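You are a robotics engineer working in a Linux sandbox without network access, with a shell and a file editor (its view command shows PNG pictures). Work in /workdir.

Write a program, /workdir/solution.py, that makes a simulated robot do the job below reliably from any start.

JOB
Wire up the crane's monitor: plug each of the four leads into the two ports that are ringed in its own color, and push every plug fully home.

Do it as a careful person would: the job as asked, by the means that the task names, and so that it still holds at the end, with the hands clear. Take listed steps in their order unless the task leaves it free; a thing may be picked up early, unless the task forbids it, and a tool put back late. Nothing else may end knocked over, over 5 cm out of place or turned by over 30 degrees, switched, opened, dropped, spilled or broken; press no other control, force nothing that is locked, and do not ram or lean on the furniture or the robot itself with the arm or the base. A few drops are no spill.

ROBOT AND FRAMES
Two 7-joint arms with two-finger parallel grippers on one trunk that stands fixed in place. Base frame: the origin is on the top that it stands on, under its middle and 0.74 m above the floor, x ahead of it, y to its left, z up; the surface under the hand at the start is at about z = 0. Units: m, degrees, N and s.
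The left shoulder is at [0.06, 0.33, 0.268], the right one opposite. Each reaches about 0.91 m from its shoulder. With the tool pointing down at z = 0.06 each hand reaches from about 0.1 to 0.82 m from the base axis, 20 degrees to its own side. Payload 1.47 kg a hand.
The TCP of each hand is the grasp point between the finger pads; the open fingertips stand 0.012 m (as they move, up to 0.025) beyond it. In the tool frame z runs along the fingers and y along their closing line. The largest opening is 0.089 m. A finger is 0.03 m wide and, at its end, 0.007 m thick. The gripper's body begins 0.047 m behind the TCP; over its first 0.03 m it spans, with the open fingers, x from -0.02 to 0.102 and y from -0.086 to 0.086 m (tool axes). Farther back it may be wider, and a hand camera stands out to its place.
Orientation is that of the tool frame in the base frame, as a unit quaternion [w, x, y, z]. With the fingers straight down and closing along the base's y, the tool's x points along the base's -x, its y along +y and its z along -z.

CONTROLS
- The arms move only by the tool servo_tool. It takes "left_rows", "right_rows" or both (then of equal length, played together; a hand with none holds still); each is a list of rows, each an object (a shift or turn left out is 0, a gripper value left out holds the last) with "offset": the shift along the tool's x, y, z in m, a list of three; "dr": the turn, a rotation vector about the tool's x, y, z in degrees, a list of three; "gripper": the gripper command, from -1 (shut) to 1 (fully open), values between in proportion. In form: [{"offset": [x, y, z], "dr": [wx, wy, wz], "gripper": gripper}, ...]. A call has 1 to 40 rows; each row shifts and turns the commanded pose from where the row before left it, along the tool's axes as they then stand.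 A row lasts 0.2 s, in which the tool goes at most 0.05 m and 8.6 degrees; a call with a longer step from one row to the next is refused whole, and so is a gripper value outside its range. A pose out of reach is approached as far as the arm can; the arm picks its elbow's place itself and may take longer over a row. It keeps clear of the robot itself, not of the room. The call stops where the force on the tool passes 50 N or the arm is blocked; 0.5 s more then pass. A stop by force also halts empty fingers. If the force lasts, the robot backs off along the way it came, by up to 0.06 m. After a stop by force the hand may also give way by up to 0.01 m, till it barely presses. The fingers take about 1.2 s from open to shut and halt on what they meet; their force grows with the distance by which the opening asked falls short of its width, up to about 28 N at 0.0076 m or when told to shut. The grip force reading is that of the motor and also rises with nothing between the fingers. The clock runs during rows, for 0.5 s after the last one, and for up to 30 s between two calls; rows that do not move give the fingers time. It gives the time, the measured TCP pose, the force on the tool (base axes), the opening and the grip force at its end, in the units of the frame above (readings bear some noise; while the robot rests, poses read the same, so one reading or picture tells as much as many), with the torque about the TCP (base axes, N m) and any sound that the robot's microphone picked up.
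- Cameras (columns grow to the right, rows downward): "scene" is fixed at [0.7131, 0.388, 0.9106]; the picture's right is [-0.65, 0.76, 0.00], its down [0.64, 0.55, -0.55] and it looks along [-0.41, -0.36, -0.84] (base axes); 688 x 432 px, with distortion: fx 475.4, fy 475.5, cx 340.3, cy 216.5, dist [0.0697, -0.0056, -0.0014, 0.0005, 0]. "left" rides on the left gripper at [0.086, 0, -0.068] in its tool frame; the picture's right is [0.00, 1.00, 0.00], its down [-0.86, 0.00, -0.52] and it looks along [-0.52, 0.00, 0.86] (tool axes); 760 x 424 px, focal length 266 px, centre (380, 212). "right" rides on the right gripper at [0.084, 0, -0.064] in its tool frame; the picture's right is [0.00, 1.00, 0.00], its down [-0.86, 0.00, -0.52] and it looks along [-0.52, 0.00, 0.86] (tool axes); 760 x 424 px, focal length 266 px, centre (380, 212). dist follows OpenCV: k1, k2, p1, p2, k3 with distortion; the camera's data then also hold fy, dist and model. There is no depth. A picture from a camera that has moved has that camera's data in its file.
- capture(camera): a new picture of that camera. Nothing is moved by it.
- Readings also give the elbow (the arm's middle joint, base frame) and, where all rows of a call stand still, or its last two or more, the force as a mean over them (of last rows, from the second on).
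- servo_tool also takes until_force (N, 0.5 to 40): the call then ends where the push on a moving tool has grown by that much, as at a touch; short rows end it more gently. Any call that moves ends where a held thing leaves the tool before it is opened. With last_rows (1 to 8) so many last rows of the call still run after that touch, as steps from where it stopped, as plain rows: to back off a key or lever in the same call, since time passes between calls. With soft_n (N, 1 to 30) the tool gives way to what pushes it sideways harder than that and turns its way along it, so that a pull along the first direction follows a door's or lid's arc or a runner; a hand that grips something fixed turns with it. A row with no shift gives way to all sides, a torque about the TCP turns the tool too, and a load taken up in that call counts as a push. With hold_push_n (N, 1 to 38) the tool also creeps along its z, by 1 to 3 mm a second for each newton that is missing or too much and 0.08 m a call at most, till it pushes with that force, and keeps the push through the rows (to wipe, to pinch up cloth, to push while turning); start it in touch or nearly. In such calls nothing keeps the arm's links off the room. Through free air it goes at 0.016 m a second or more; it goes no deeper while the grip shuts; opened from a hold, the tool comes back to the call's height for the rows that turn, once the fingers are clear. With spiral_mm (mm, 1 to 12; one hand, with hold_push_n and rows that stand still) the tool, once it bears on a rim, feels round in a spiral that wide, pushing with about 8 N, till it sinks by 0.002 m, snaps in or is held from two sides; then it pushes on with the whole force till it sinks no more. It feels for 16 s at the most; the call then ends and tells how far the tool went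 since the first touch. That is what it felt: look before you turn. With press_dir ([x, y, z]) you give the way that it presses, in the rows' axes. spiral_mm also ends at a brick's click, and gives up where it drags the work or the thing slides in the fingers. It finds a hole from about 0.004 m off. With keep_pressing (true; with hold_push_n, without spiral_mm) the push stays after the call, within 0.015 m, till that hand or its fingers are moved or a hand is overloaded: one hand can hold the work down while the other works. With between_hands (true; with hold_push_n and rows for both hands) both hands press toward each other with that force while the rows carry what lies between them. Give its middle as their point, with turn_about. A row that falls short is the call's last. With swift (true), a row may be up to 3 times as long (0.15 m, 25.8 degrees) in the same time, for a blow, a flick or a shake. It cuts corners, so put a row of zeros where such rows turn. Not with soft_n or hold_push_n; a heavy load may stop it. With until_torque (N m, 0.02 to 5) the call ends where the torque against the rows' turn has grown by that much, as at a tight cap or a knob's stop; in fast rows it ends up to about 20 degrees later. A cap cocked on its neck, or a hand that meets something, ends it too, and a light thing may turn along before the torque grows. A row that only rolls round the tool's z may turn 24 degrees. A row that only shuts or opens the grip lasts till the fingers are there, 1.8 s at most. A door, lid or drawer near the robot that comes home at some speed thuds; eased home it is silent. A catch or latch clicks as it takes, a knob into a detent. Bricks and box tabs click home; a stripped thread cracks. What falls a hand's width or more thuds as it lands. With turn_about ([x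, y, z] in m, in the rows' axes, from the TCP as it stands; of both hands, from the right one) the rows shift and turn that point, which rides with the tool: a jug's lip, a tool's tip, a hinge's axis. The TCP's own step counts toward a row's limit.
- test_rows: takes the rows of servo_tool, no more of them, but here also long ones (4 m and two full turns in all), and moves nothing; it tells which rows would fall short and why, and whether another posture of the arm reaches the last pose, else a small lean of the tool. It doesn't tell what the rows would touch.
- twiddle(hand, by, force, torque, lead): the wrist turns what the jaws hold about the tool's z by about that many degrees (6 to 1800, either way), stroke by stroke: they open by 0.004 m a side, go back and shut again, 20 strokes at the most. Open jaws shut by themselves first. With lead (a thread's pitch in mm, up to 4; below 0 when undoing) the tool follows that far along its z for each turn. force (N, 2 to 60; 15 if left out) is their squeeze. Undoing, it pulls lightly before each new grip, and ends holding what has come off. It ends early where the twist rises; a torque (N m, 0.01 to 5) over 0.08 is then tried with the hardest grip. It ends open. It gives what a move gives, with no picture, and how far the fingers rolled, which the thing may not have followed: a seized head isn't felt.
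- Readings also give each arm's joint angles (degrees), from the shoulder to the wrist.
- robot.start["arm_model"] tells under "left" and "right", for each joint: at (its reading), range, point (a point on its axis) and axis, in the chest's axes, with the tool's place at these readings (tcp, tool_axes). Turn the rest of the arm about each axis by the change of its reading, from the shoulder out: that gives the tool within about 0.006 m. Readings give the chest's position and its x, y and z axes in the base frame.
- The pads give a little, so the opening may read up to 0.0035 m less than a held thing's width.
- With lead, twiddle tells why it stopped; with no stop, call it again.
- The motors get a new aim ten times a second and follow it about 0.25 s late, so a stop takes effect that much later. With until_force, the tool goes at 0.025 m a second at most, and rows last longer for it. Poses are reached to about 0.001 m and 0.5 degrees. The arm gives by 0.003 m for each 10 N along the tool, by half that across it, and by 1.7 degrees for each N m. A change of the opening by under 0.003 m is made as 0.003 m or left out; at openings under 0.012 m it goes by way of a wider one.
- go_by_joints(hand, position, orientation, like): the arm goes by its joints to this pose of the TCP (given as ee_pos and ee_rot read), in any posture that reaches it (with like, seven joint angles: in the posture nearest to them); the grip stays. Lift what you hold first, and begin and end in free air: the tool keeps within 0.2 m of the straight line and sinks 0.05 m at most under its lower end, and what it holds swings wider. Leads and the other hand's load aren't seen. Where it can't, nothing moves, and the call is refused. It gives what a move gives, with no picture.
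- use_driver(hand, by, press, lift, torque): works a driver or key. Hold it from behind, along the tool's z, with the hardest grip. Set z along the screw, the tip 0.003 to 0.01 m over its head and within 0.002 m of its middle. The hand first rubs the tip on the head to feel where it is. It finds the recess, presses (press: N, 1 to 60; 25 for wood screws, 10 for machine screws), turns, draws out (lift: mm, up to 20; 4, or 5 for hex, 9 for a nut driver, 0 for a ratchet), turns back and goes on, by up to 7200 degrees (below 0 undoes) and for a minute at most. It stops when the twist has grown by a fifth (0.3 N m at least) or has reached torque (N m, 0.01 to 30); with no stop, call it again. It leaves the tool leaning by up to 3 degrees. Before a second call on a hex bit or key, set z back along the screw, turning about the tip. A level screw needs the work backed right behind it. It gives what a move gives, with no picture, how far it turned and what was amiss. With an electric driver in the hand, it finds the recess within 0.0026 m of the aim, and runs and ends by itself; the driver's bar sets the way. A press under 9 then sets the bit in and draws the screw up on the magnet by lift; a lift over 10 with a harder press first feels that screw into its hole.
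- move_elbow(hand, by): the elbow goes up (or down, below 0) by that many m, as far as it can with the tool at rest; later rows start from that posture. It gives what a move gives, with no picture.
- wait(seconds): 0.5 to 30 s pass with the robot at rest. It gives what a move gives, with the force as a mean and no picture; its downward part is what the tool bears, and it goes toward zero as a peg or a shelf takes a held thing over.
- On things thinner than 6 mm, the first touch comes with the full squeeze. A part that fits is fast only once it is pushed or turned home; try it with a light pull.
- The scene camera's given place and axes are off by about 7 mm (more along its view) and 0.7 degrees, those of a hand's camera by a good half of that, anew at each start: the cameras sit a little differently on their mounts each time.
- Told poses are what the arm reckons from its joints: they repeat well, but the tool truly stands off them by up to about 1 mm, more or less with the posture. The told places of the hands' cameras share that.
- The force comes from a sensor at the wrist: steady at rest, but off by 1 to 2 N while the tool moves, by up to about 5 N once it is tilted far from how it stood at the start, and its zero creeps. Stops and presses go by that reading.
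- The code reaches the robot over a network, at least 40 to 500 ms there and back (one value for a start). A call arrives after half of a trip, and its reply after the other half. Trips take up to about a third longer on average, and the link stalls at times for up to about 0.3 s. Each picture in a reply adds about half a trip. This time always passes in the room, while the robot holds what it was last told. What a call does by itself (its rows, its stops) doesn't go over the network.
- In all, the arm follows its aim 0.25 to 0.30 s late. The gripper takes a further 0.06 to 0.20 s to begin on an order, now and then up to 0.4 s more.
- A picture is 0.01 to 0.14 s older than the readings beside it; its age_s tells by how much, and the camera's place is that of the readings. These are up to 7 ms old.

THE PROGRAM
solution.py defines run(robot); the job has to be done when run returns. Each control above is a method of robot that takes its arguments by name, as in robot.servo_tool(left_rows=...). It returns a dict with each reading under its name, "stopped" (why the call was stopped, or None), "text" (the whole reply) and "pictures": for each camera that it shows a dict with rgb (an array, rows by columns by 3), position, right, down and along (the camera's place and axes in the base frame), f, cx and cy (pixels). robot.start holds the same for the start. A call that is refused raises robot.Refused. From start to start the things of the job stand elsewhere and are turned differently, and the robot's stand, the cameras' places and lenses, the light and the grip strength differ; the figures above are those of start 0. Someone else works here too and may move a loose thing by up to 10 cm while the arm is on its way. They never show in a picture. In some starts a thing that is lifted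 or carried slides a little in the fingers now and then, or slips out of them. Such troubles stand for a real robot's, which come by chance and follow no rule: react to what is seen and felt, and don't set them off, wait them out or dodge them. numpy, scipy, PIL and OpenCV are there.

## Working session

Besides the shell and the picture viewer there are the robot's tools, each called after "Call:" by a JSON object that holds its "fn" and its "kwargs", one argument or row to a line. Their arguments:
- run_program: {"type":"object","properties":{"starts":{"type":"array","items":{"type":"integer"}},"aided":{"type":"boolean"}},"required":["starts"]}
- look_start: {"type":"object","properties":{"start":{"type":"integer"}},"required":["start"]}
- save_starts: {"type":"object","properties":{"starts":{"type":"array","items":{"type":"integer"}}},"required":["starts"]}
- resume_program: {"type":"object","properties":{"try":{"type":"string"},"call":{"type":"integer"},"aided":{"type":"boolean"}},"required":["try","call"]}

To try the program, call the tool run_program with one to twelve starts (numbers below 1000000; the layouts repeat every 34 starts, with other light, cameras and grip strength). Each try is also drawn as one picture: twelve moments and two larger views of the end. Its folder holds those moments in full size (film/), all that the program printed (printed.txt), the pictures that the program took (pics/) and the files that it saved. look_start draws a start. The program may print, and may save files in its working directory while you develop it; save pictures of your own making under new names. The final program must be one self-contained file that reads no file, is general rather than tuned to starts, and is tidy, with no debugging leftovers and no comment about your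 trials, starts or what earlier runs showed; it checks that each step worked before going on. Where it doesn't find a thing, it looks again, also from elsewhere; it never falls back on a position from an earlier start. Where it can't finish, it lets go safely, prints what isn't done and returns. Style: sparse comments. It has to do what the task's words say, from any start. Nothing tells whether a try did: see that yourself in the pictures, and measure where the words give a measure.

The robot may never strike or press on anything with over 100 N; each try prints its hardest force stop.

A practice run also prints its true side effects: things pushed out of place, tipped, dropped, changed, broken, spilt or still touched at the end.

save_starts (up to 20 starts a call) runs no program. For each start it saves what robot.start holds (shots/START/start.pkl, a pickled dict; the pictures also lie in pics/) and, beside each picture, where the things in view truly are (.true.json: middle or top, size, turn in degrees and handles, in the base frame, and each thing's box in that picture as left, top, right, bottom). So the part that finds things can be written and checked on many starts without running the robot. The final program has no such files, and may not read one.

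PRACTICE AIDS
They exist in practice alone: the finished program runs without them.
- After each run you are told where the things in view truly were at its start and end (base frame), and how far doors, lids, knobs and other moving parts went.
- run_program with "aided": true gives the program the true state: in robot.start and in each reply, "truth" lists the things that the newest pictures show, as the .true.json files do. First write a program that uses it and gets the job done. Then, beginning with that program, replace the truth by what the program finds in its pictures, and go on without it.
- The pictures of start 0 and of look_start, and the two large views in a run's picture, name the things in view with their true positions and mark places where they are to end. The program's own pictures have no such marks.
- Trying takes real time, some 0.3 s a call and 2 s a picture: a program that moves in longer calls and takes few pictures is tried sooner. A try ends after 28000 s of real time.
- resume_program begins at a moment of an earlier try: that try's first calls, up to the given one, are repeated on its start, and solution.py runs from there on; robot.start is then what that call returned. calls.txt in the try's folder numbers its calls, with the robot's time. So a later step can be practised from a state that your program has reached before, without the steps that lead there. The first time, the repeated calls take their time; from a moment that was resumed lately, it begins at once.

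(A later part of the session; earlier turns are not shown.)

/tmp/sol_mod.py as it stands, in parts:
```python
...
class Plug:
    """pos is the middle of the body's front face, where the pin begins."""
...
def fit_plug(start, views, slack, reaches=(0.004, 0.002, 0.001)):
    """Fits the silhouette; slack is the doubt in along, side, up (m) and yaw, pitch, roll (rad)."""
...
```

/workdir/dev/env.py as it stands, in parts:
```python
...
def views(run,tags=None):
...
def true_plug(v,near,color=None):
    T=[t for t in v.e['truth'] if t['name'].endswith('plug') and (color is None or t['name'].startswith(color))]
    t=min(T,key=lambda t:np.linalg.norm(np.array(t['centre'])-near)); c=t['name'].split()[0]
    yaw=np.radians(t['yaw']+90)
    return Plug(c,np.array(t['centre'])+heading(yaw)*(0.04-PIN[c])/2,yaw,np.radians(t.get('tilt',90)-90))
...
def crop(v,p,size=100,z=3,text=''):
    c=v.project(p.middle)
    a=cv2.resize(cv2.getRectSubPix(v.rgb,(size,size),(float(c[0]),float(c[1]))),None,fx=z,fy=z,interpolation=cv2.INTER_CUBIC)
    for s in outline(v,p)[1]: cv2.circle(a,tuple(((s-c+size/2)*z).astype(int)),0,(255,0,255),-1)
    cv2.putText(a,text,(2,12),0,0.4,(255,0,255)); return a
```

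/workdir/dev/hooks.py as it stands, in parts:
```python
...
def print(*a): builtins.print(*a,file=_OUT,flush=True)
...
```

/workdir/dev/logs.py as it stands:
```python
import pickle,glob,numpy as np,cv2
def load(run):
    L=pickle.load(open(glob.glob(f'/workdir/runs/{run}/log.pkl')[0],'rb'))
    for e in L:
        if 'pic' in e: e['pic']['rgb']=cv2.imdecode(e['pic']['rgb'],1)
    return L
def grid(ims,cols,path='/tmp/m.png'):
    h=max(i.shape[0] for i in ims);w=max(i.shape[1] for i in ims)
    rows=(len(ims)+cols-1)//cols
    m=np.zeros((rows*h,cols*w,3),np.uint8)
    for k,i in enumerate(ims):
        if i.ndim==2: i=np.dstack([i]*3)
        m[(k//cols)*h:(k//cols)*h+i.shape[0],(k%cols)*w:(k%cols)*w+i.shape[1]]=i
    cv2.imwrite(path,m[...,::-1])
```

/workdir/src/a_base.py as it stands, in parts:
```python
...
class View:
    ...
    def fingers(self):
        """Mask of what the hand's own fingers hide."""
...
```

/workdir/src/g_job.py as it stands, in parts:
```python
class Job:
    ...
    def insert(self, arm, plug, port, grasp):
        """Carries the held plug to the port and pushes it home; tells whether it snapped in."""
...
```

Call:
{"fn": "run_program", "kwargs": {
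  "starts": [1,2,3,4,5,6],
  "aided": true
}}

```text
start 1: the program ran to its end; ended at 860 s after 467 calls; force stops 0; side effects: none; picture: runs/010_start1/film.png
truly, at the start (base frame, m): yellow lead middle [0.306, 0.497, 0.003]; yellow plug middle [0.415, 0.53, 0.006], turned -94.0 degrees; yellow plug middle [0.41, 0.451, 0.006], turned -94.0 degrees; red lead middle [0.28, 0.159, 0.002]; red plug middle [0.403, 0.273, 0.006], turned -91.0 degrees; red plug middle [0.401, 0.043, 0.006], turned -91.0 degrees; blue lead middle [0.251, -0.031, 0.003]; blue plug middle [0.367, -0.006, 0.006], turned -100.0 degrees; blue plug middle [0.352, -0.094, 0.006], turned -100.0 degrees; green lead middle [0.315, -0.221, 0.003]; green plug middle [0.414, -0.16, 0.006], turned -78.0 degrees; green plug middle [0.43, -0.239, 0.006], turned -78.0 degrees
truly, at the end (base frame, m): yellow lead middle [0.323, 0.266, 0.012]; yellow plug middle [0.434, 0.265, 0.046], turned -89.0 degrees; yellow plug middle [0.365, 0.345, 0.006], turned -21.0 degrees; red lead middle [0.326, 0.304, 0.012]; red plug middle [0.433, 0.449, 0.045], turned -87.0 degrees; red plug middle [0.446, 0.147, 0.006], turned -97.0 degrees; blue lead middle [0.333, 0.115, 0.022]; blue plug middle [0.434, 0.205, 0.044], turned -91.0 degrees; blue plug middle [0.435, 0.025, 0.045], turned -90.0 degrees; green lead middle [0.334, -0.105, 0.023]; green plug middle [0.437, -0.035, 0.045], turned -90.0 degrees; green plug middle [0.437, -0.175, 0.045], turned -89.0 degrees
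FILLED 8 failed 3 calls 349 pics 120

start 2: the program ran to its end; ended at 653 s after 405 calls; force stops 0; side effects: none; picture: runs/010_start2/film.png
truly, at the start (base frame, m): yellow lead middle [0.224, 0.413, 0.003]; yellow plug middle [0.334, 0.385, 0.006], turned -125.0 degrees; yellow plug middle [0.289, 0.32, 0.006], turned -125.0 degrees; red lead middle [0.244, 0.137, 0.002]; red plug middle [0.394, 0.21, 0.006], turned -107.0 degrees; red plug middle [0.325, -0.01, 0.006], turned -108.0 degrees; blue lead middle [0.266, -0.192, 0.003]; blue plug middle [0.339, -0.098, 0.006], turned -60.0 degrees; blue plug middle [0.384, -0.177, 0.006], turned -60.0 degrees; green lead middle [0.314, -0.382, 0.003]; green plug middle [0.393, -0.297, 0.006], turned -63.0 degrees; green plug middle [0.429, -0.368, 0.006], turned -63.0 degrees
truly, at the end (base frame, m): yellow lead middle [0.332, 0.223, 0.023]; yellow plug middle [0.435, 0.28, 0.045], turned -91.0 degrees; yellow plug middle [0.435, 0.165, 0.045], turned -90.0 degrees; red lead middle [0.346, 0.167, 0.017]; red plug middle [0.435, 0.35, 0.045], turned -90.0 degrees; red plug middle [0.435, -0.015, 0.045], turned -90.0 degrees; blue lead middle [0.332, 0.015, 0.025]; blue plug middle [0.435, 0.105, 0.045], turned -90.0 degrees; blue plug middle [0.434, -0.075, 0.045], turned -90.0 degrees; green lead middle [0.333, -0.204, 0.022]; green plug middle [0.437, -0.135, 0.045], turned -90.0 degrees; green plug middle [0.437, -0.275, 0.044], turned -90.0 degrees
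FILLED 8 failed 1 calls 301 pics 106

start 3: the program ran to its end; ended at 732 s after 442 calls; force stops 0; side effects: none; picture: runs/010_start3/film.png
truly, at the start (base frame, m): yellow lead middle [0.289, 0.291, 0.003]; yellow plug middle [0.385, 0.354, 0.006], turned -77.0 degrees; yellow plug middle [0.402, 0.275, 0.006], turned -78.0 degrees; red lead middle [0.293, 0.07, 0.005]; red plug middle [0.422, 0.147, 0.006], turned -97.0 degrees; red plug middle [0.395, -0.082, 0.006], turned -97.0 degrees; blue lead middle [0.246, -0.167, 0.004]; blue plug middle [0.306, -0.066, 0.006], turned -54.0 degrees; blue plug middle [0.362, -0.137, 0.006], turned -55.0 degrees; green lead middle [0.246, -0.216, 0.003]; green plug middle [0.359, -0.185, 0.007], turned -94.0 degrees; green plug middle [0.349, -0.265, 0.006], turned -96.0 degrees
truly, at the end (base frame, m): yellow lead middle [0.332, 0.218, 0.019]; yellow plug middle [0.435, 0.28, 0.045], turned -89.0 degrees; yellow plug middle [0.432, 0.166, 0.044], turned -92.0 degrees; red lead middle [0.342, 0.174, 0.025]; red plug middle [0.435, 0.35, 0.045], turned -91.0 degrees; red plug middle [0.435, -0.015, 0.045], turned -90.0 degrees; blue lead middle [0.345, -0.018, 0.031]; blue plug middle [0.435, 0.105, 0.045], turned -90.0 degrees; blue plug middle [0.434, -0.075, 0.045], turned -90.0 degrees; green lead middle [0.343, -0.176, 0.024]; green plug middle [0.437, -0.135, 0.045], turned -90.0 degrees; green plug middle [0.437, -0.275, 0.045], turned -90.0 degrees
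FILLED 8 failed 2 calls 331 pics 113

start 4: the program ran to its end; ended at 796 s after 454 calls; force stops 0; side effects: none; picture: runs/010_start4/film.png
truly, at the start (base frame, m): yellow lead middle [0.3, 0.388, 0.003]; yellow plug middle [0.414, 0.384, 0.006], turned -113.0 degrees; yellow plug middle [0.383, 0.31, 0.006], turned -113.0 degrees; red lead middle [0.247, 0.164, 0.002]; red plug middle [0.411, 0.201, 0.006], turned -121.0 degrees; red plug middle [0.293, 0.003, 0.006], turned -121.0 degrees; blue lead middle [0.246, -0.032, 0.003]; blue plug middle [0.364, -0.045, 0.006], turned -118.0 degrees; blue plug middle [0.321, -0.124, 0.006], turned -118.0 degrees; green lead middle [0.257, -0.339, 0.003]; green plug middle [0.346, -0.264, 0.006], turned -70.0 degrees; green plug middle [0.373, -0.34, 0.006], turned -70.0 degrees
truly, at the end (base frame, m): yellow lead middle [0.301, 0.26, 0.016]; yellow plug middle [0.318, 0.415, 0.006], turned -22.0 degrees; yellow plug middle [0.433, 0.166, 0.045], turned -93.0 degrees; red lead middle [0.346, 0.167, 0.017]; red plug middle [0.435, 0.35, 0.045], turned -90.0 degrees; red plug middle [0.435, -0.015, 0.045], turned -90.0 degrees; blue lead middle [0.334, 0.017, 0.029]; blue plug middle [0.434, 0.105, 0.045], turned -90.0 degrees; blue plug middle [0.434, -0.075, 0.045], turned -90.0 degrees; green lead middle [0.334, -0.205, 0.023]; green plug middle [0.437, -0.135, 0.045], turned -90.0 degrees; green plug middle [0.437, -0.275, 0.045], turned -90.0 degrees
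FILLED 8 failed 2 calls 343 pics 113

start 5: the program ran to its end; ended at 720 s after 428 calls; force stops 0; side effects: none; picture: runs/010_start5/film.png
truly, at the start (base frame, m): yellow lead middle [0.215, 0.249, 0.003]; yellow plug middle [0.286, 0.338, 0.006], turned -59.0 degrees; yellow plug middle [0.327, 0.27, 0.006], turned -59.0 degrees; red lead middle [0.193, 0.029, 0.002]; red plug middle [0.266, 0.174, 0.006], turned -66.0 degrees; red plug middle [0.354, -0.034, 0.006], turned -76.0 degrees; blue lead middle [0.294, -0.142, 0.003]; blue plug middle [0.415, -0.143, 0.006], turned -105.0 degrees; blue plug middle [0.377, -0.224, 0.006], turned -114.0 degrees; green lead middle [0.319, -0.428, 0.003]; green plug middle [0.394, -0.339, 0.006], turned -61.0 degrees; green plug middle [0.433, -0.409, 0.006], turned -61.0 degrees
truly, at the end (base frame, m): yellow lead middle [0.332, 0.172, 0.022]; yellow plug middle [0.435, 0.23, 0.045], turned -90.0 degrees; yellow plug middle [0.435, 0.115, 0.045], turned -90.0 degrees; red lead middle [0.343, 0.115, 0.027]; red plug middle [0.435, 0.3, 0.045], turned -90.0 degrees; red plug middle [0.435, -0.065, 0.045], turned -90.0 degrees; blue lead middle [0.333, -0.034, 0.022]; blue plug middle [0.434, 0.055, 0.045], turned -90.0 degrees; blue plug middle [0.434, -0.125, 0.045], turned -90.0 degrees; green lead middle [0.334, -0.252, 0.023]; green plug middle [0.437, -0.185, 0.045], turned -90.0 degrees; green plug middle [0.437, -0.325, 0.045], turned -90.0 degrees
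FILLED 8 failed 2 calls 318 pics 112

start 6: the program ran to its end; ended at 730 s after 378 calls; force stops 0; side effects: none; picture: runs/010_start6/film.png
truly, at the start (base frame, m): yellow lead middle [0.195, 0.181, 0.003]; yellow plug middle [0.297, 0.231, 0.006], turned -84.0 degrees; yellow plug middle [0.305, 0.151, 0.006], turned -84.0 degrees; red lead middle [0.281, 0.098, 0.002]; red plug middle [0.409, 0.182, 0.006], turned -113.0 degrees; red plug middle [0.318, -0.029, 0.006], turned -113.0 degrees; blue lead middle [0.25, -0.159, 0.003]; blue plug middle [0.357, -0.107, 0.006], turned -86.0 degrees; blue plug middle [0.363, -0.197, 0.006], turned -86.0 degrees; green lead middle [0.303, -0.298, 0.003]; green plug middle [0.417, -0.274, 0.006], turned -98.0 degrees; green plug middle [0.406, -0.353, 0.006], turned -98.0 degrees
truly, at the end (base frame, m): yellow lead middle [0.332, 0.174, 0.024]; yellow plug middle [0.435, 0.23, 0.045], turned -91.0 degrees; yellow plug middle [0.435, 0.115, 0.045], turned -90.0 degrees; red lead middle [0.366, 0.124, 0.026]; red plug middle [0.435, 0.3, 0.045], turned -90.0 degrees; red plug middle [0.435, -0.065, 0.045], turned -90.0 degrees; blue lead middle [0.333, -0.035, 0.022]; blue plug middle [0.434, 0.055, 0.045], turned -90.0 degrees; blue plug middle [0.434, -0.125, 0.045], turned -90.0 degrees; green lead middle [0.334, -0.257, 0.023]; green plug middle [0.437, -0.185, 0.045], turned -90.0 degrees; green plug middle [0.437, -0.325, 0.045], turned -90.0 degrees
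FILLED 8 failed 0 calls 280 pics 100
```

```bash
cd /workdir; cut -c1-210 runs/010_start1/trace.txt | grep -v "lying\|planned\|standoff"
```

```text
[29/26] choice r(0.42,0.27,1) r(0.42,0.04,-1) y(0.43,0.53,-0) g(0.44,-0.24,11) g(0.43,-0.16,10) y(0.42,0.45,-3) b(0.37,-0.10,-10) b(0.38,-0.01,-12) -> l red 0.04 port 0.085
[36/28] width 12.2 table 0.4
[36/29] held [20.9, 0.3, -19.8] sup 0.56 true [21.5, 0.1, -19.9] tilt 90
[40/30] held [20.2, -0.3, -19.8] sup 0.71 true [21.0, 0.1, -19.5] tilt 90
    push -8.0/1 -7.3/4 -6.6/8(1,4) -6.5/7 -5.5/8 -4.8/11 -3.7/15 0.1/12* 0.2/18 yz [-0.   0.4]
[52/31] released true [450.0, 85.0, 45.0] 0.0 tilt 89
[58/35] choice r(0.42,0.27,-1) y(0.43,0.53,-2) g(0.44,-0.24,14) g(0.43,-0.16,13) b(0.37,-0.10,-10) y(0.42,0.45,-3) b(0.38,-0.01,-12) -> l blue -0.01 port 0.205
[67/37] width 20.8 table 0.2
[67/38] held [20.6, 0.2, -19.3] sup 0.98 true [21.9, 0.5, -19.3] tilt 90
[71/39] held [20.7, 0.0, -19.3] sup 0.80 true [22.5, 0.6, -18.8] tilt 90
    push -8.9/1 -7.9/5 -7.7/6 -7.5/8 yz [0.2 0.2]
[78/39] spiral [-4.2, 0.6, -1.4] False None
    push -4.7/16(4,4) -0.8/12* -0.6/16 -0.6/18 yz [-0.2 -2.1]
[85/40] released true [449.5, 205.0, 44.0] 0.0 tilt 94
[96/44] choice r(0.42,0.27,-0) y(0.43,0.53,-4) g(0.44,-0.24,11) g(0.43,-0.16,12) y(0.42,0.45,-3) b(0.36,-0.07,-62) -> l blue -0.07 port 0.025
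[108/46] width 20.8 table 0.7
[108/47] held [15.2, -0.4, -19.3] sup 0.66 true [17.7, 0.1, -19.3] tilt 90
[112/48] held [15.9, 0.1, -19.3] sup 0.83 true [17.3, 0.3, -19.7] tilt 90
[112/48] slipped 0.0211 at [397.2, 25.5, 75.7]
[112/48] lay ([332.7, 25.5, 0.0], np.float64(0.0)) at [397.2, 25.5, 75.7]
[122/52] choice r(0.42,0.27,-1) b(0.35,0.02,-39) y(0.43,0.53,-0) g(0.44,-0.24,12) g(0.43,-0.16,13) y(0.42,0.45,-2) -> l blue 0.02 port 0.025
[130/54] width 20.8 table 0.2
[130/55] held [20.5, 0.3, -19.2] sup 0.82 true [21.7, 0.2, -19.2] tilt 90
[134/56] held [20.4, 0.1, -19.2] sup 0.80 true [22.2, 0.3, -19.6] tilt 90
    push -9.0/0 -8.5/4 -7.9/7 -7.6/9 yz [-0.1  0.2]
[141/56] spiral [-4.6, 0.1, 0.9] False stopped in row 3 (left hand): it sank and bears again, or is held from two sides; the commanded pose is now the measured one
    push -5.3/7 -5.2/12(3,4) -0.8/10* -0.7/15 -0.6/17 -0.6/17 yz [0.  0.3]
[150/57] released true [450.5, 25.0, 45.0] 0.0 tilt 90
[156/61] choice r(0.42,0.27,-0) y(0.43,0.53,-1) g(0.44,-0.24,10) g(0.43,-0.16,13) y(0.42,0.45,-3) -> r green -0.16 port -0.035
[163/63] width 12.2 table 0.1
[163/64] held [21.6, -1.9, -19.6] sup 0.77 true [20.6, -0.1, -19.6] tilt 90
[167/65] held [22.1, -2.2, -19.6] sup 0.86 true [20.5, 0.8, -18.9] tilt 90
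    push -11.3/-0 -10.0/3 -6.6/3 -5.8/5 -4.9/8 -4.7/9 -3.6/13 0.9/10* 1.1/15 1.1/16 1.1/18 yz [0.2 0.7]
[181/66] released true [450.0, -35.0, 45.0] 0.0 tilt 90
[187/70] choice r(0.42,0.27,-0) y(0.43,0.53,-1) g(0.44,-0.24,-35) y(0.42,0.45,-3) -> l yellow 0.53 port 0.380
[194/72] width 12.2 table 0.3
[194/73] held [18.7, 0.7, -19.8] sup 0.40 true [19.2, 0.4, -20.0] tilt 90
[198/74] held [19.0, 0.5, -19.8] sup 0.44 true [19.3, 0.6, -19.8] tilt 90
    push -9.7/0 -8.4/3 -7.1/7 -5.9/8 -5.5/9 -4.8/12 -0.3/9* -0.0/17 0.1/19 yz [0.3 0.3]
[210/75] released true [450.0, 380.0, 45.0] 0.0 tilt 90
[218/79] choice r(0.42,0.27,-1) g(0.44,-0.24,-35) y(0.40,0.44,57) -> l red 0.27 port 0.450
[226/81] width 12.2 table 0.3
[226/82] held [19.3, 0.2, -19.9] sup 0.62 true [19.4, 0.1, -19.8] tilt 90
[230/83] held [19.5, 0.3, -19.9] sup 0.75 true [19.6, 0.1, -19.9] tilt 90
    push -8.4/0 -7.1/5 -6.6/7 -5.6/7 -5.2/10 -4.0/14 0.3/10* 0.4/18 yz [-0.1  0.4]
[241/84] released true [450.0, 450.0, 45.0] 0.0 tilt 90
[247/88] choice g(0.44,-0.24,-33) y(0.40,0.44,58) -> r green -0.24 port -0.174
[254/90] width 11.5 table 0.3
[255/90] lay ([320.7, -219.2, 0.0], np.float64(0.0)) at [410.2, -219.2, 39.2]
[266/94] choice g(0.33,-0.25,-64) y(0.40,0.44,58) -> r green -0.25 port -0.174
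[274/96] width 11.5 table 0.3
[274/97] held [18.7, 0.2, -19.8] sup 0.78 true [17.2, 0.9, -19.9] tilt 90
[278/98] held [18.4, -1.9, -19.8] sup 0.80 true [17.4, 0.7, -20.3] tilt 90
    push -12.6/0 -10.2/3 -8.7/5 -6.6/3 -5.5/6 -5.1/8 -4.0/12 -3.1/16(1,5) 0.8/12* 0.9/19(-1,4) yz [1.  0.9]
[291/99] released true [450.0, -174.8, 45.0] 1.0 tilt 90
[297/103] choice y(0.40,0.44,59) -> l yellow 0.44 port 0.265
[305/105] width 3.5 table 0.4
    ['heard: pop']
   STOP left [356.6, 379.4, 29.4] {'until_force': 8} stopped in row 1 (left hand): the force on the tool changed by as much as was asked; the commanded pose now li [0.3, 0.0, 0.4]
[306/105] lay ([207.7, 279.4, 0.0], np.float64(0.0)) at [356.6, 379.4, 29.4]
   STOP left [284.8, 331.0, 31.2] {'until_force': 8} stopped in row 4 (left hand): the force on the tool changed by as much as was asked; the commanded pose now li [3.4, 0.4, 0.8]
    ['heard: pop']
[316/109] choice y(0.38,0.31,-19) -> l yellow 0.31 port 0.265
[324/111] width 11.5 table 0.3
[324/112] held [20.2, 1.2, -19.7] sup 0.44 true [21.3, 0.7, -18.7] tilt 85
[328/113] held [20.8, 0.1, -19.7] sup 0.76 true [20.7, 0.8, -18.2] tilt 85
    push -9.7/0 -8.3/4 -6.8/6 -6.5/9(2,4) -5.7/12 -4.9/16 -4.3/22(2,5) -3.6/23 -3.3/30(1,5) -0.9/26 -0.6/32 yz [0.4 1. ]
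[342/114] released true [449.0, 265.3, 46.0] 1.0 tilt 87
```

```bash
cd /workdir && cut -c1-210 runs/010_start4/trace.txt | grep -v "lying\|planned\|standoff\|width\|held"; echo; grep -B6 "released true \[44[0-8]" runs/010_start3/trace.txt | cut -c1-210
```

```text
[31/26] choice r(0.42,0.19,-31) y(0.43,0.38,-23) g(0.39,-0.33,22) b(0.38,-0.05,-30) r(0.31,-0.00,-31) g(0.36,-0.26,20) b(0.34,-0.13,-29) y(0.40,0.30,-23) -> l blue -0.05 port 0.104
    push -10.2/0 -9.1/3 -7.7/7(1,4) -7.5/8 -7.2/9 -5.8/11 -1.7/9* -0.7/13 -0.6/19 yz [0.4 0.7]
[54/31] released true [449.5, 105.0, 45.0] 0.0 tilt 90
[62/35] choice r(0.42,0.19,-33) y(0.43,0.38,-22) g(0.39,-0.33,22) r(0.31,-0.01,-31) b(0.34,-0.13,-52) g(0.36,-0.26,21) y(0.40,0.30,-24) -> r blue -0.13 port -0.076
    push -10.6/-0 -8.9/4 -8.2/7 -8.0/8 yz [1.3 0.1]
    push -5.5/10 -5.3/14 -1.1/11* -1.0/18(-1,4) yz [1.1 0.4]
[91/40] released true [449.5, -75.0, 45.0] 0.0 tilt 90
[98/44] choice r(0.42,0.19,-32) y(0.43,0.38,-22) g(0.39,-0.33,22) r(0.31,-0.00,-29) g(0.36,-0.26,19) y(0.40,0.30,-23) -> r green -0.26 port -0.136
    push -13.2/1 -11.8/6(-3,4) -10.5/4 -9.2/7(-2,4) -7.3/3 -6.0/7 -5.6/10 -4.6/12 -0.6/9* 0.0/17(-2,4) 0.0/17 yz [-1.1  0.3]
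[125/49] released true [450.0, -135.0, 45.0] 0.0 tilt 90
[131/53] choice r(0.42,0.19,-32) y(0.43,0.38,-22) g(0.39,-0.34,-42) r(0.31,-0.00,-29) y(0.40,0.30,-23) -> r green -0.34 port -0.275
    push -12.6/0 -11.8/3 -9.8/6 -7.9/3 -6.5/8(-1,5) -5.5/12(-1,5) -4.6/14 -0.6/10* -0.5/17 yz [1.1 0.6]
[156/58] released true [450.0, -275.0, 45.0] 0.0 tilt 90
[163/62] choice r(0.42,0.19,-32) y(0.43,0.38,-22) r(0.31,-0.00,-29) y(0.40,0.30,-23) -> l yellow 0.30 port 0.164
    push -10.2/1 -8.5/5(3,4) -7.9/5 -7.4/7 -6.3/7 -6.0/8 -5.0/12 -0.6/9* -0.4/18(1,5) yz [0.5 0.9]
[186/67] released true [450.0, 165.0, 45.0] 0.0 tilt 90
[193/71] choice r(0.42,0.19,-31) y(0.42,0.38,39) r(0.31,-0.01,-29) -> l yellow 0.38 port 0.279
    push -10.3/-0 -8.8/4 -7.7/7(0,4) -7.4/8 -6.3/9 -4.5/14 -0.6/11* -0.4/17 -0.4/19 yz [0.2 0.7]
[218/76] released true [450.0, 280.0, 45.0] 0.0 tilt 90
[226/80] choice r(0.42,0.19,-32) r(0.31,-0.00,-29) -> l red 0.19 port 0.349
[236/82] lay ([321.7, 328.3, 0.0], np.float64(0.0)) at [361.0, 208.3, 39.5]
    ['heard: pop']
[251/86] choice r(0.31,-0.00,-29) r(0.36,0.33,5) -> l red 0.33 port 0.349
    push -10.4/-0 -8.6/4 -7.3/8 -6.4/7 -6.0/9 -4.9/13 -0.8/9* -0.4/15 -0.3/17 yz [-0.2  0.2]
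[276/91] released true [450.0, 350.0, 45.0] 0.0 tilt 90
[284/95] choice r(0.31,-0.00,-30) -> r red -0.00 port -0.016
[296/98] lay ([333.7, 1.6, 0.0], np.float64(0.0)) at [288.7, 1.6, 43.7]
[307/102] choice r(0.35,-0.01,-38) -> r red -0.01 port -0.016
    push -10.5/-0 -9.6/3 -8.2/7 -8.1/7 -7.2/7 -6.9/8 -6.5/9 -5.5/13 -1.2/10* -1.1/14 -1.0/18(-1,4) yz [0.3 0.2]
[333/107] released true [450.0, -15.0, 45.0] 0.0 tilt 90
```

```bash
cd /workdir && cut -c1-200 runs/010_start3/trace.txt | grep -v "lying\|standoff\|width\|held\|push"; grep -c pop runs/010_*/trace.txt; python3 - <<'E'
import sys; sys.path.insert(0,'dev')
from logs import *
for run,col,y in(('010_start3','yellow',0.165),('010_start4','yellow',0.165),('010_start1','red',0.45)):
    L=load(run); last=None
    for i,e in enumerate(L):
        for t in e.get('truth') or []:
            if t['name']==col+' plug' and abs(t['centre'][1]-y)<0.01 and t['centre'][2]>0.04:
                k=(t['centre'],t['yaw'],t['tilt'])
                if k!=last: print(run,i,e['tag'],e['call'],k); last=k
E
```

```text
[29/26] choice r(0.44,0.14,-7) g(0.36,-0.27,-6) r(0.41,-0.09,-8) y(0.40,0.36,12) b(0.37,-0.13,34) b(0.32,-0.06,38) y(0.42,0.28,11) g(0.37,-0.19,-5) -> r green -0.27 port -0.274
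[31/27] planned back 0.02 turn 0.00 open 0.032 cost 0.0
[54/31] released true [450.0, -275.0, 45.0] 0.0 tilt 90
[60/35] choice r(0.44,0.14,-6) r(0.41,-0.09,-8) y(0.40,0.36,12) b(0.37,-0.13,34) b(0.32,-0.06,38) y(0.42,0.28,13) g(0.37,-0.18,4) -> r red -0.09 port -0.014
[62/36] planned back 0.02 turn 0.00 open 0.032 cost 0.0
[84/40] released true [450.0, -15.0, 45.0] 0.0 tilt 90
[90/44] choice b(0.32,-0.06,36) r(0.44,0.15,-6) b(0.37,-0.13,35) y(0.40,0.36,11) y(0.42,0.28,12) g(0.37,-0.18,3) -> r blue -0.13 port -0.074
[93/45] planned back 0.02 turn 0.00 open 0.041 cost 0.1
[117/49] released true [449.5, -75.0, 45.0] 0.0 tilt 90
[123/53] choice b(0.32,-0.06,28) r(0.44,0.15,-6) g(0.43,-0.13,15) y(0.40,0.36,12) y(0.42,0.28,12) -> r green -0.13 port -0.134
[126/54] planned back 0.02 turn 0.00 open 0.024 cost 0.5
[149/58] released true [450.0, -135.0, 45.0] 0.0 tilt 89
[156/62] choice r(0.44,0.15,-6) b(0.32,-0.02,57) y(0.40,0.36,12) y(0.42,0.28,12) -> l blue -0.02 port 0.106
[157/63] planned back 0.02 turn 0.00 open 0.041 cost 0.1
[178/67] released true [450.5, 105.0, 45.0] 0.0 tilt 90
[184/71] choice r(0.44,0.15,-6) y(0.42,0.28,13) y(0.40,0.36,9) -> l yellow 0.28 port 0.165
[187/72] planned back 0.02 turn 0.00 open 0.032 cost 0.0
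[208/76] released true [450.0, 165.0, 45.0] 0.0 tilt 90
[214/80] choice r(0.44,0.14,-6) y(0.40,0.36,39) -> l yellow 0.36 port 0.280
[217/81] planned back 0.02 turn 0.00 open 0.032 cost 0.1
[240/85] released true [450.0, 279.7, 45.0] -1.0 tilt 90
[247/89] choice r(0.44,0.14,-7) -> l red 0.14 port 0.350
[250/90] planned back 0.085 turn 0.00 open 0.048 cost 22.0
[258/91] lay ([268.6, 137.4, 0.0], np.float64(0.0)) at [319.0, 157.4, 38.1]
   STOP left [297.3, 147.7, 38.9] {'until_force': 8} stopped in row 2 (left hand): the force on the tool changed by as much as was asked; the commanded pose now li [2.8, 0.7, 0.0]
[271/95] choice r(0.38,0.15,7) -> l red 0.15 port 0.350
[274/96] planned back 0.02 turn 0.00 open 0.032 cost 4.0
   STOP left [353.6, 148.9, 36.9] {'until_force': 8} stopped in row 2 (left hand): the force on the tool changed by as much as was asked; the commanded pose now li [3.3, 1.6, 1.6]
[281/98] lay ([333.6, 208.9, 0.0], np.float64(0.0)) at [353.6, 148.9, 36.9]
   STOP left [348.2, 176.9, 62.2] {'until_force': 8} stopped in row 2 (left hand): the force on the tool changed by as much as was asked; the commanded pose now li [2.7, -0.7, -0.3]
[295/102] choice r(0.38,0.15,3) -> l red 0.15 port 0.350
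[298/103] planned back 0.0225 turn 0.00 open 0.024 cost 9.9
[321/107] released true [450.0, 349.7, 45.0] -1.0 tilt 90
runs/010_start1/trace.txt:2
runs/010_start2/trace.txt:0
runs/010_start3/trace.txt:0
runs/010_start4/trace.txt:1
runs/010_start5/trace.txt:0
runs/010_start6/trace.txt:0
010_start3 74 held_offset 197 ([0.396, 0.166, 0.058], -90.0, 90)
010_start3 75 released 208 ([0.435, 0.165, 0.045], -90.0, 90)
010_start3 91 survey 264 ([0.434, 0.165, 0.046], -90.0, 88)
010_start3 96 pick 276 ([0.434, 0.165, 0.045], -90.0, 91)
010_start3 97 held_offset 280 ([0.434, 0.164, 0.044], -89.0, 94)
010_start3 98 survey 289 ([0.433, 0.166, 0.043], -93.0, 94)
010_start3 104 held_offset 304 ([0.433, 0.166, 0.043], -92.0, 95)
010_start3 105 held_offset 308 ([0.432, 0.166, 0.043], -92.0, 94)
010_start3 106 released 321 ([0.432, 0.166, 0.044], -92.0, 94)
010_start4 65 held_offset 174 ([0.397, 0.164, 0.057], -90.0, 90)
010_start4 66 released 186 ([0.435, 0.165, 0.045], -90.0, 90)
010_start4 82 survey 245 ([0.433, 0.166, 0.045], -93.0, 89)
010_start4 89 held_offset 264 ([0.433, 0.166, 0.045], -93.0, 90)
010_start1 82 held_offset 230 ([0.396, 0.449, 0.057], -90.0, 90)
010_start1 83 released 241 ([0.435, 0.45, 0.045], -90.0, 90)
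010_start1 105 survey 312 ([0.433, 0.449, 0.046], -87.0, 89)
010_start1 112 held_offset 328 ([0.433, 0.449, 0.045], -87.0, 89)
```

```bash
cd /workdir && cat > dev/t_seat.py <<'E'
import sys; sys.path.insert(0,'/workdir/dev')
from env import *
R={};ims=[]
for run in sys.argv[1:]:
    for v in views(run,('released','survey')):
        for c,pos,yaw in v.e['filled']:
            own=[p for p in v.arm.ports if p.color==c and np.linalg.norm(p.pos-pos)<0.02]
            if not own: continue
            P=own[0]
            if abs(P.pos[1]-v.pos[1])>(0.02 if v.e['tag']=='released' else 0.06): continue
            try: T=true_plug(v,P.pos,c)
            except ValueError: continue
            if v.e['tag']=='released': v.fingers[:]=0
            p=fit_plug(Plug(c,P.pos,P.yaw),[v],(0.003,0.001,0.0002,0.03,0.01,0.01))
            a=(p.pos-P.pos)[0]*1000; t=(T.pos[0]-0.45)*1000
            R.setdefault((v.e['tag'],c),[]).append((a-t,p.support)) if t>-10 else None
            if t<-1.2: print(run,v.e['i'],v.e['tag'],c,'true %.1f est %.1f sup %.2f'%(t,a,p.support))
            if v.e['tag']=='released' and len(ims)<7 or v.e['tag']=='survey' and (t<-1.2 or abs(a-t)>1.8) and t>-10: ims.append(crop(v,p,70 if v.e['tag']=='survey' else 105,3 if v.e['tag']=='survey' else 2,'%.1f %.1f'%(t,a)))
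for k,a in sorted(R.items()):
    a=np.array(a); print(k,len(a),'mean %.1f sd %.1f min %.1f max %.1f sup %.2f'%(a[:,0].mean(),a[:,0].std(),a[:,0].min(),a[:,0].max(),a[:,1].min()))
grid(ims[:28],7)
E
python3 dev/t_seat.py 010_start1 010_start3 010_start4 010_start5
```

```text
010_start1 105 survey red true -2.0 est -1.8 sup 0.86
010_start1 114 survey red true -2.0 est -2.7 sup 0.88
010_start3 99 survey yellow true -2.0 est -2.7 sup 0.92
010_start3 108 survey yellow true -3.0 est -2.6 sup 0.94
010_start4 83 survey yellow true -2.0 est -2.3 sup 0.92
010_start4 92 survey yellow true -2.0 est -2.1 sup 0.92
010_start4 100 survey yellow true -2.0 est -2.2 sup 0.92
010_start4 109 survey yellow true -2.0 est -2.2 sup 0.89
('released', 'blue') 8 mean -0.4 sd 0.7 min -1.5 max 0.5 sup 0.73
('released', 'green') 8 mean -0.5 sd 0.3 min -1.1 max -0.1 sup 0.68
('released', 'red') 8 mean -0.5 sd 0.4 min -1.1 max 0.1 sup 0.79
('released', 'yellow') 8 mean -0.3 sd 0.7 min -1.7 max 0.8 sup 0.71
('survey', 'blue') 33 mean -0.4 sd 1.4 min -1.7 max 5.1 sup 0.79
('survey', 'green') 23 mean 4.4 sd 0.4 min 3.8 max 5.5 sup 0.54
('survey', 'red') 41 mean 3.6 sd 2.3 min -5.4 max 5.3 sup 0.22
('survey', 'yellow') 18 mean 0.0 sd 0.5 min -0.7 max 1.5 sup 0.89
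```

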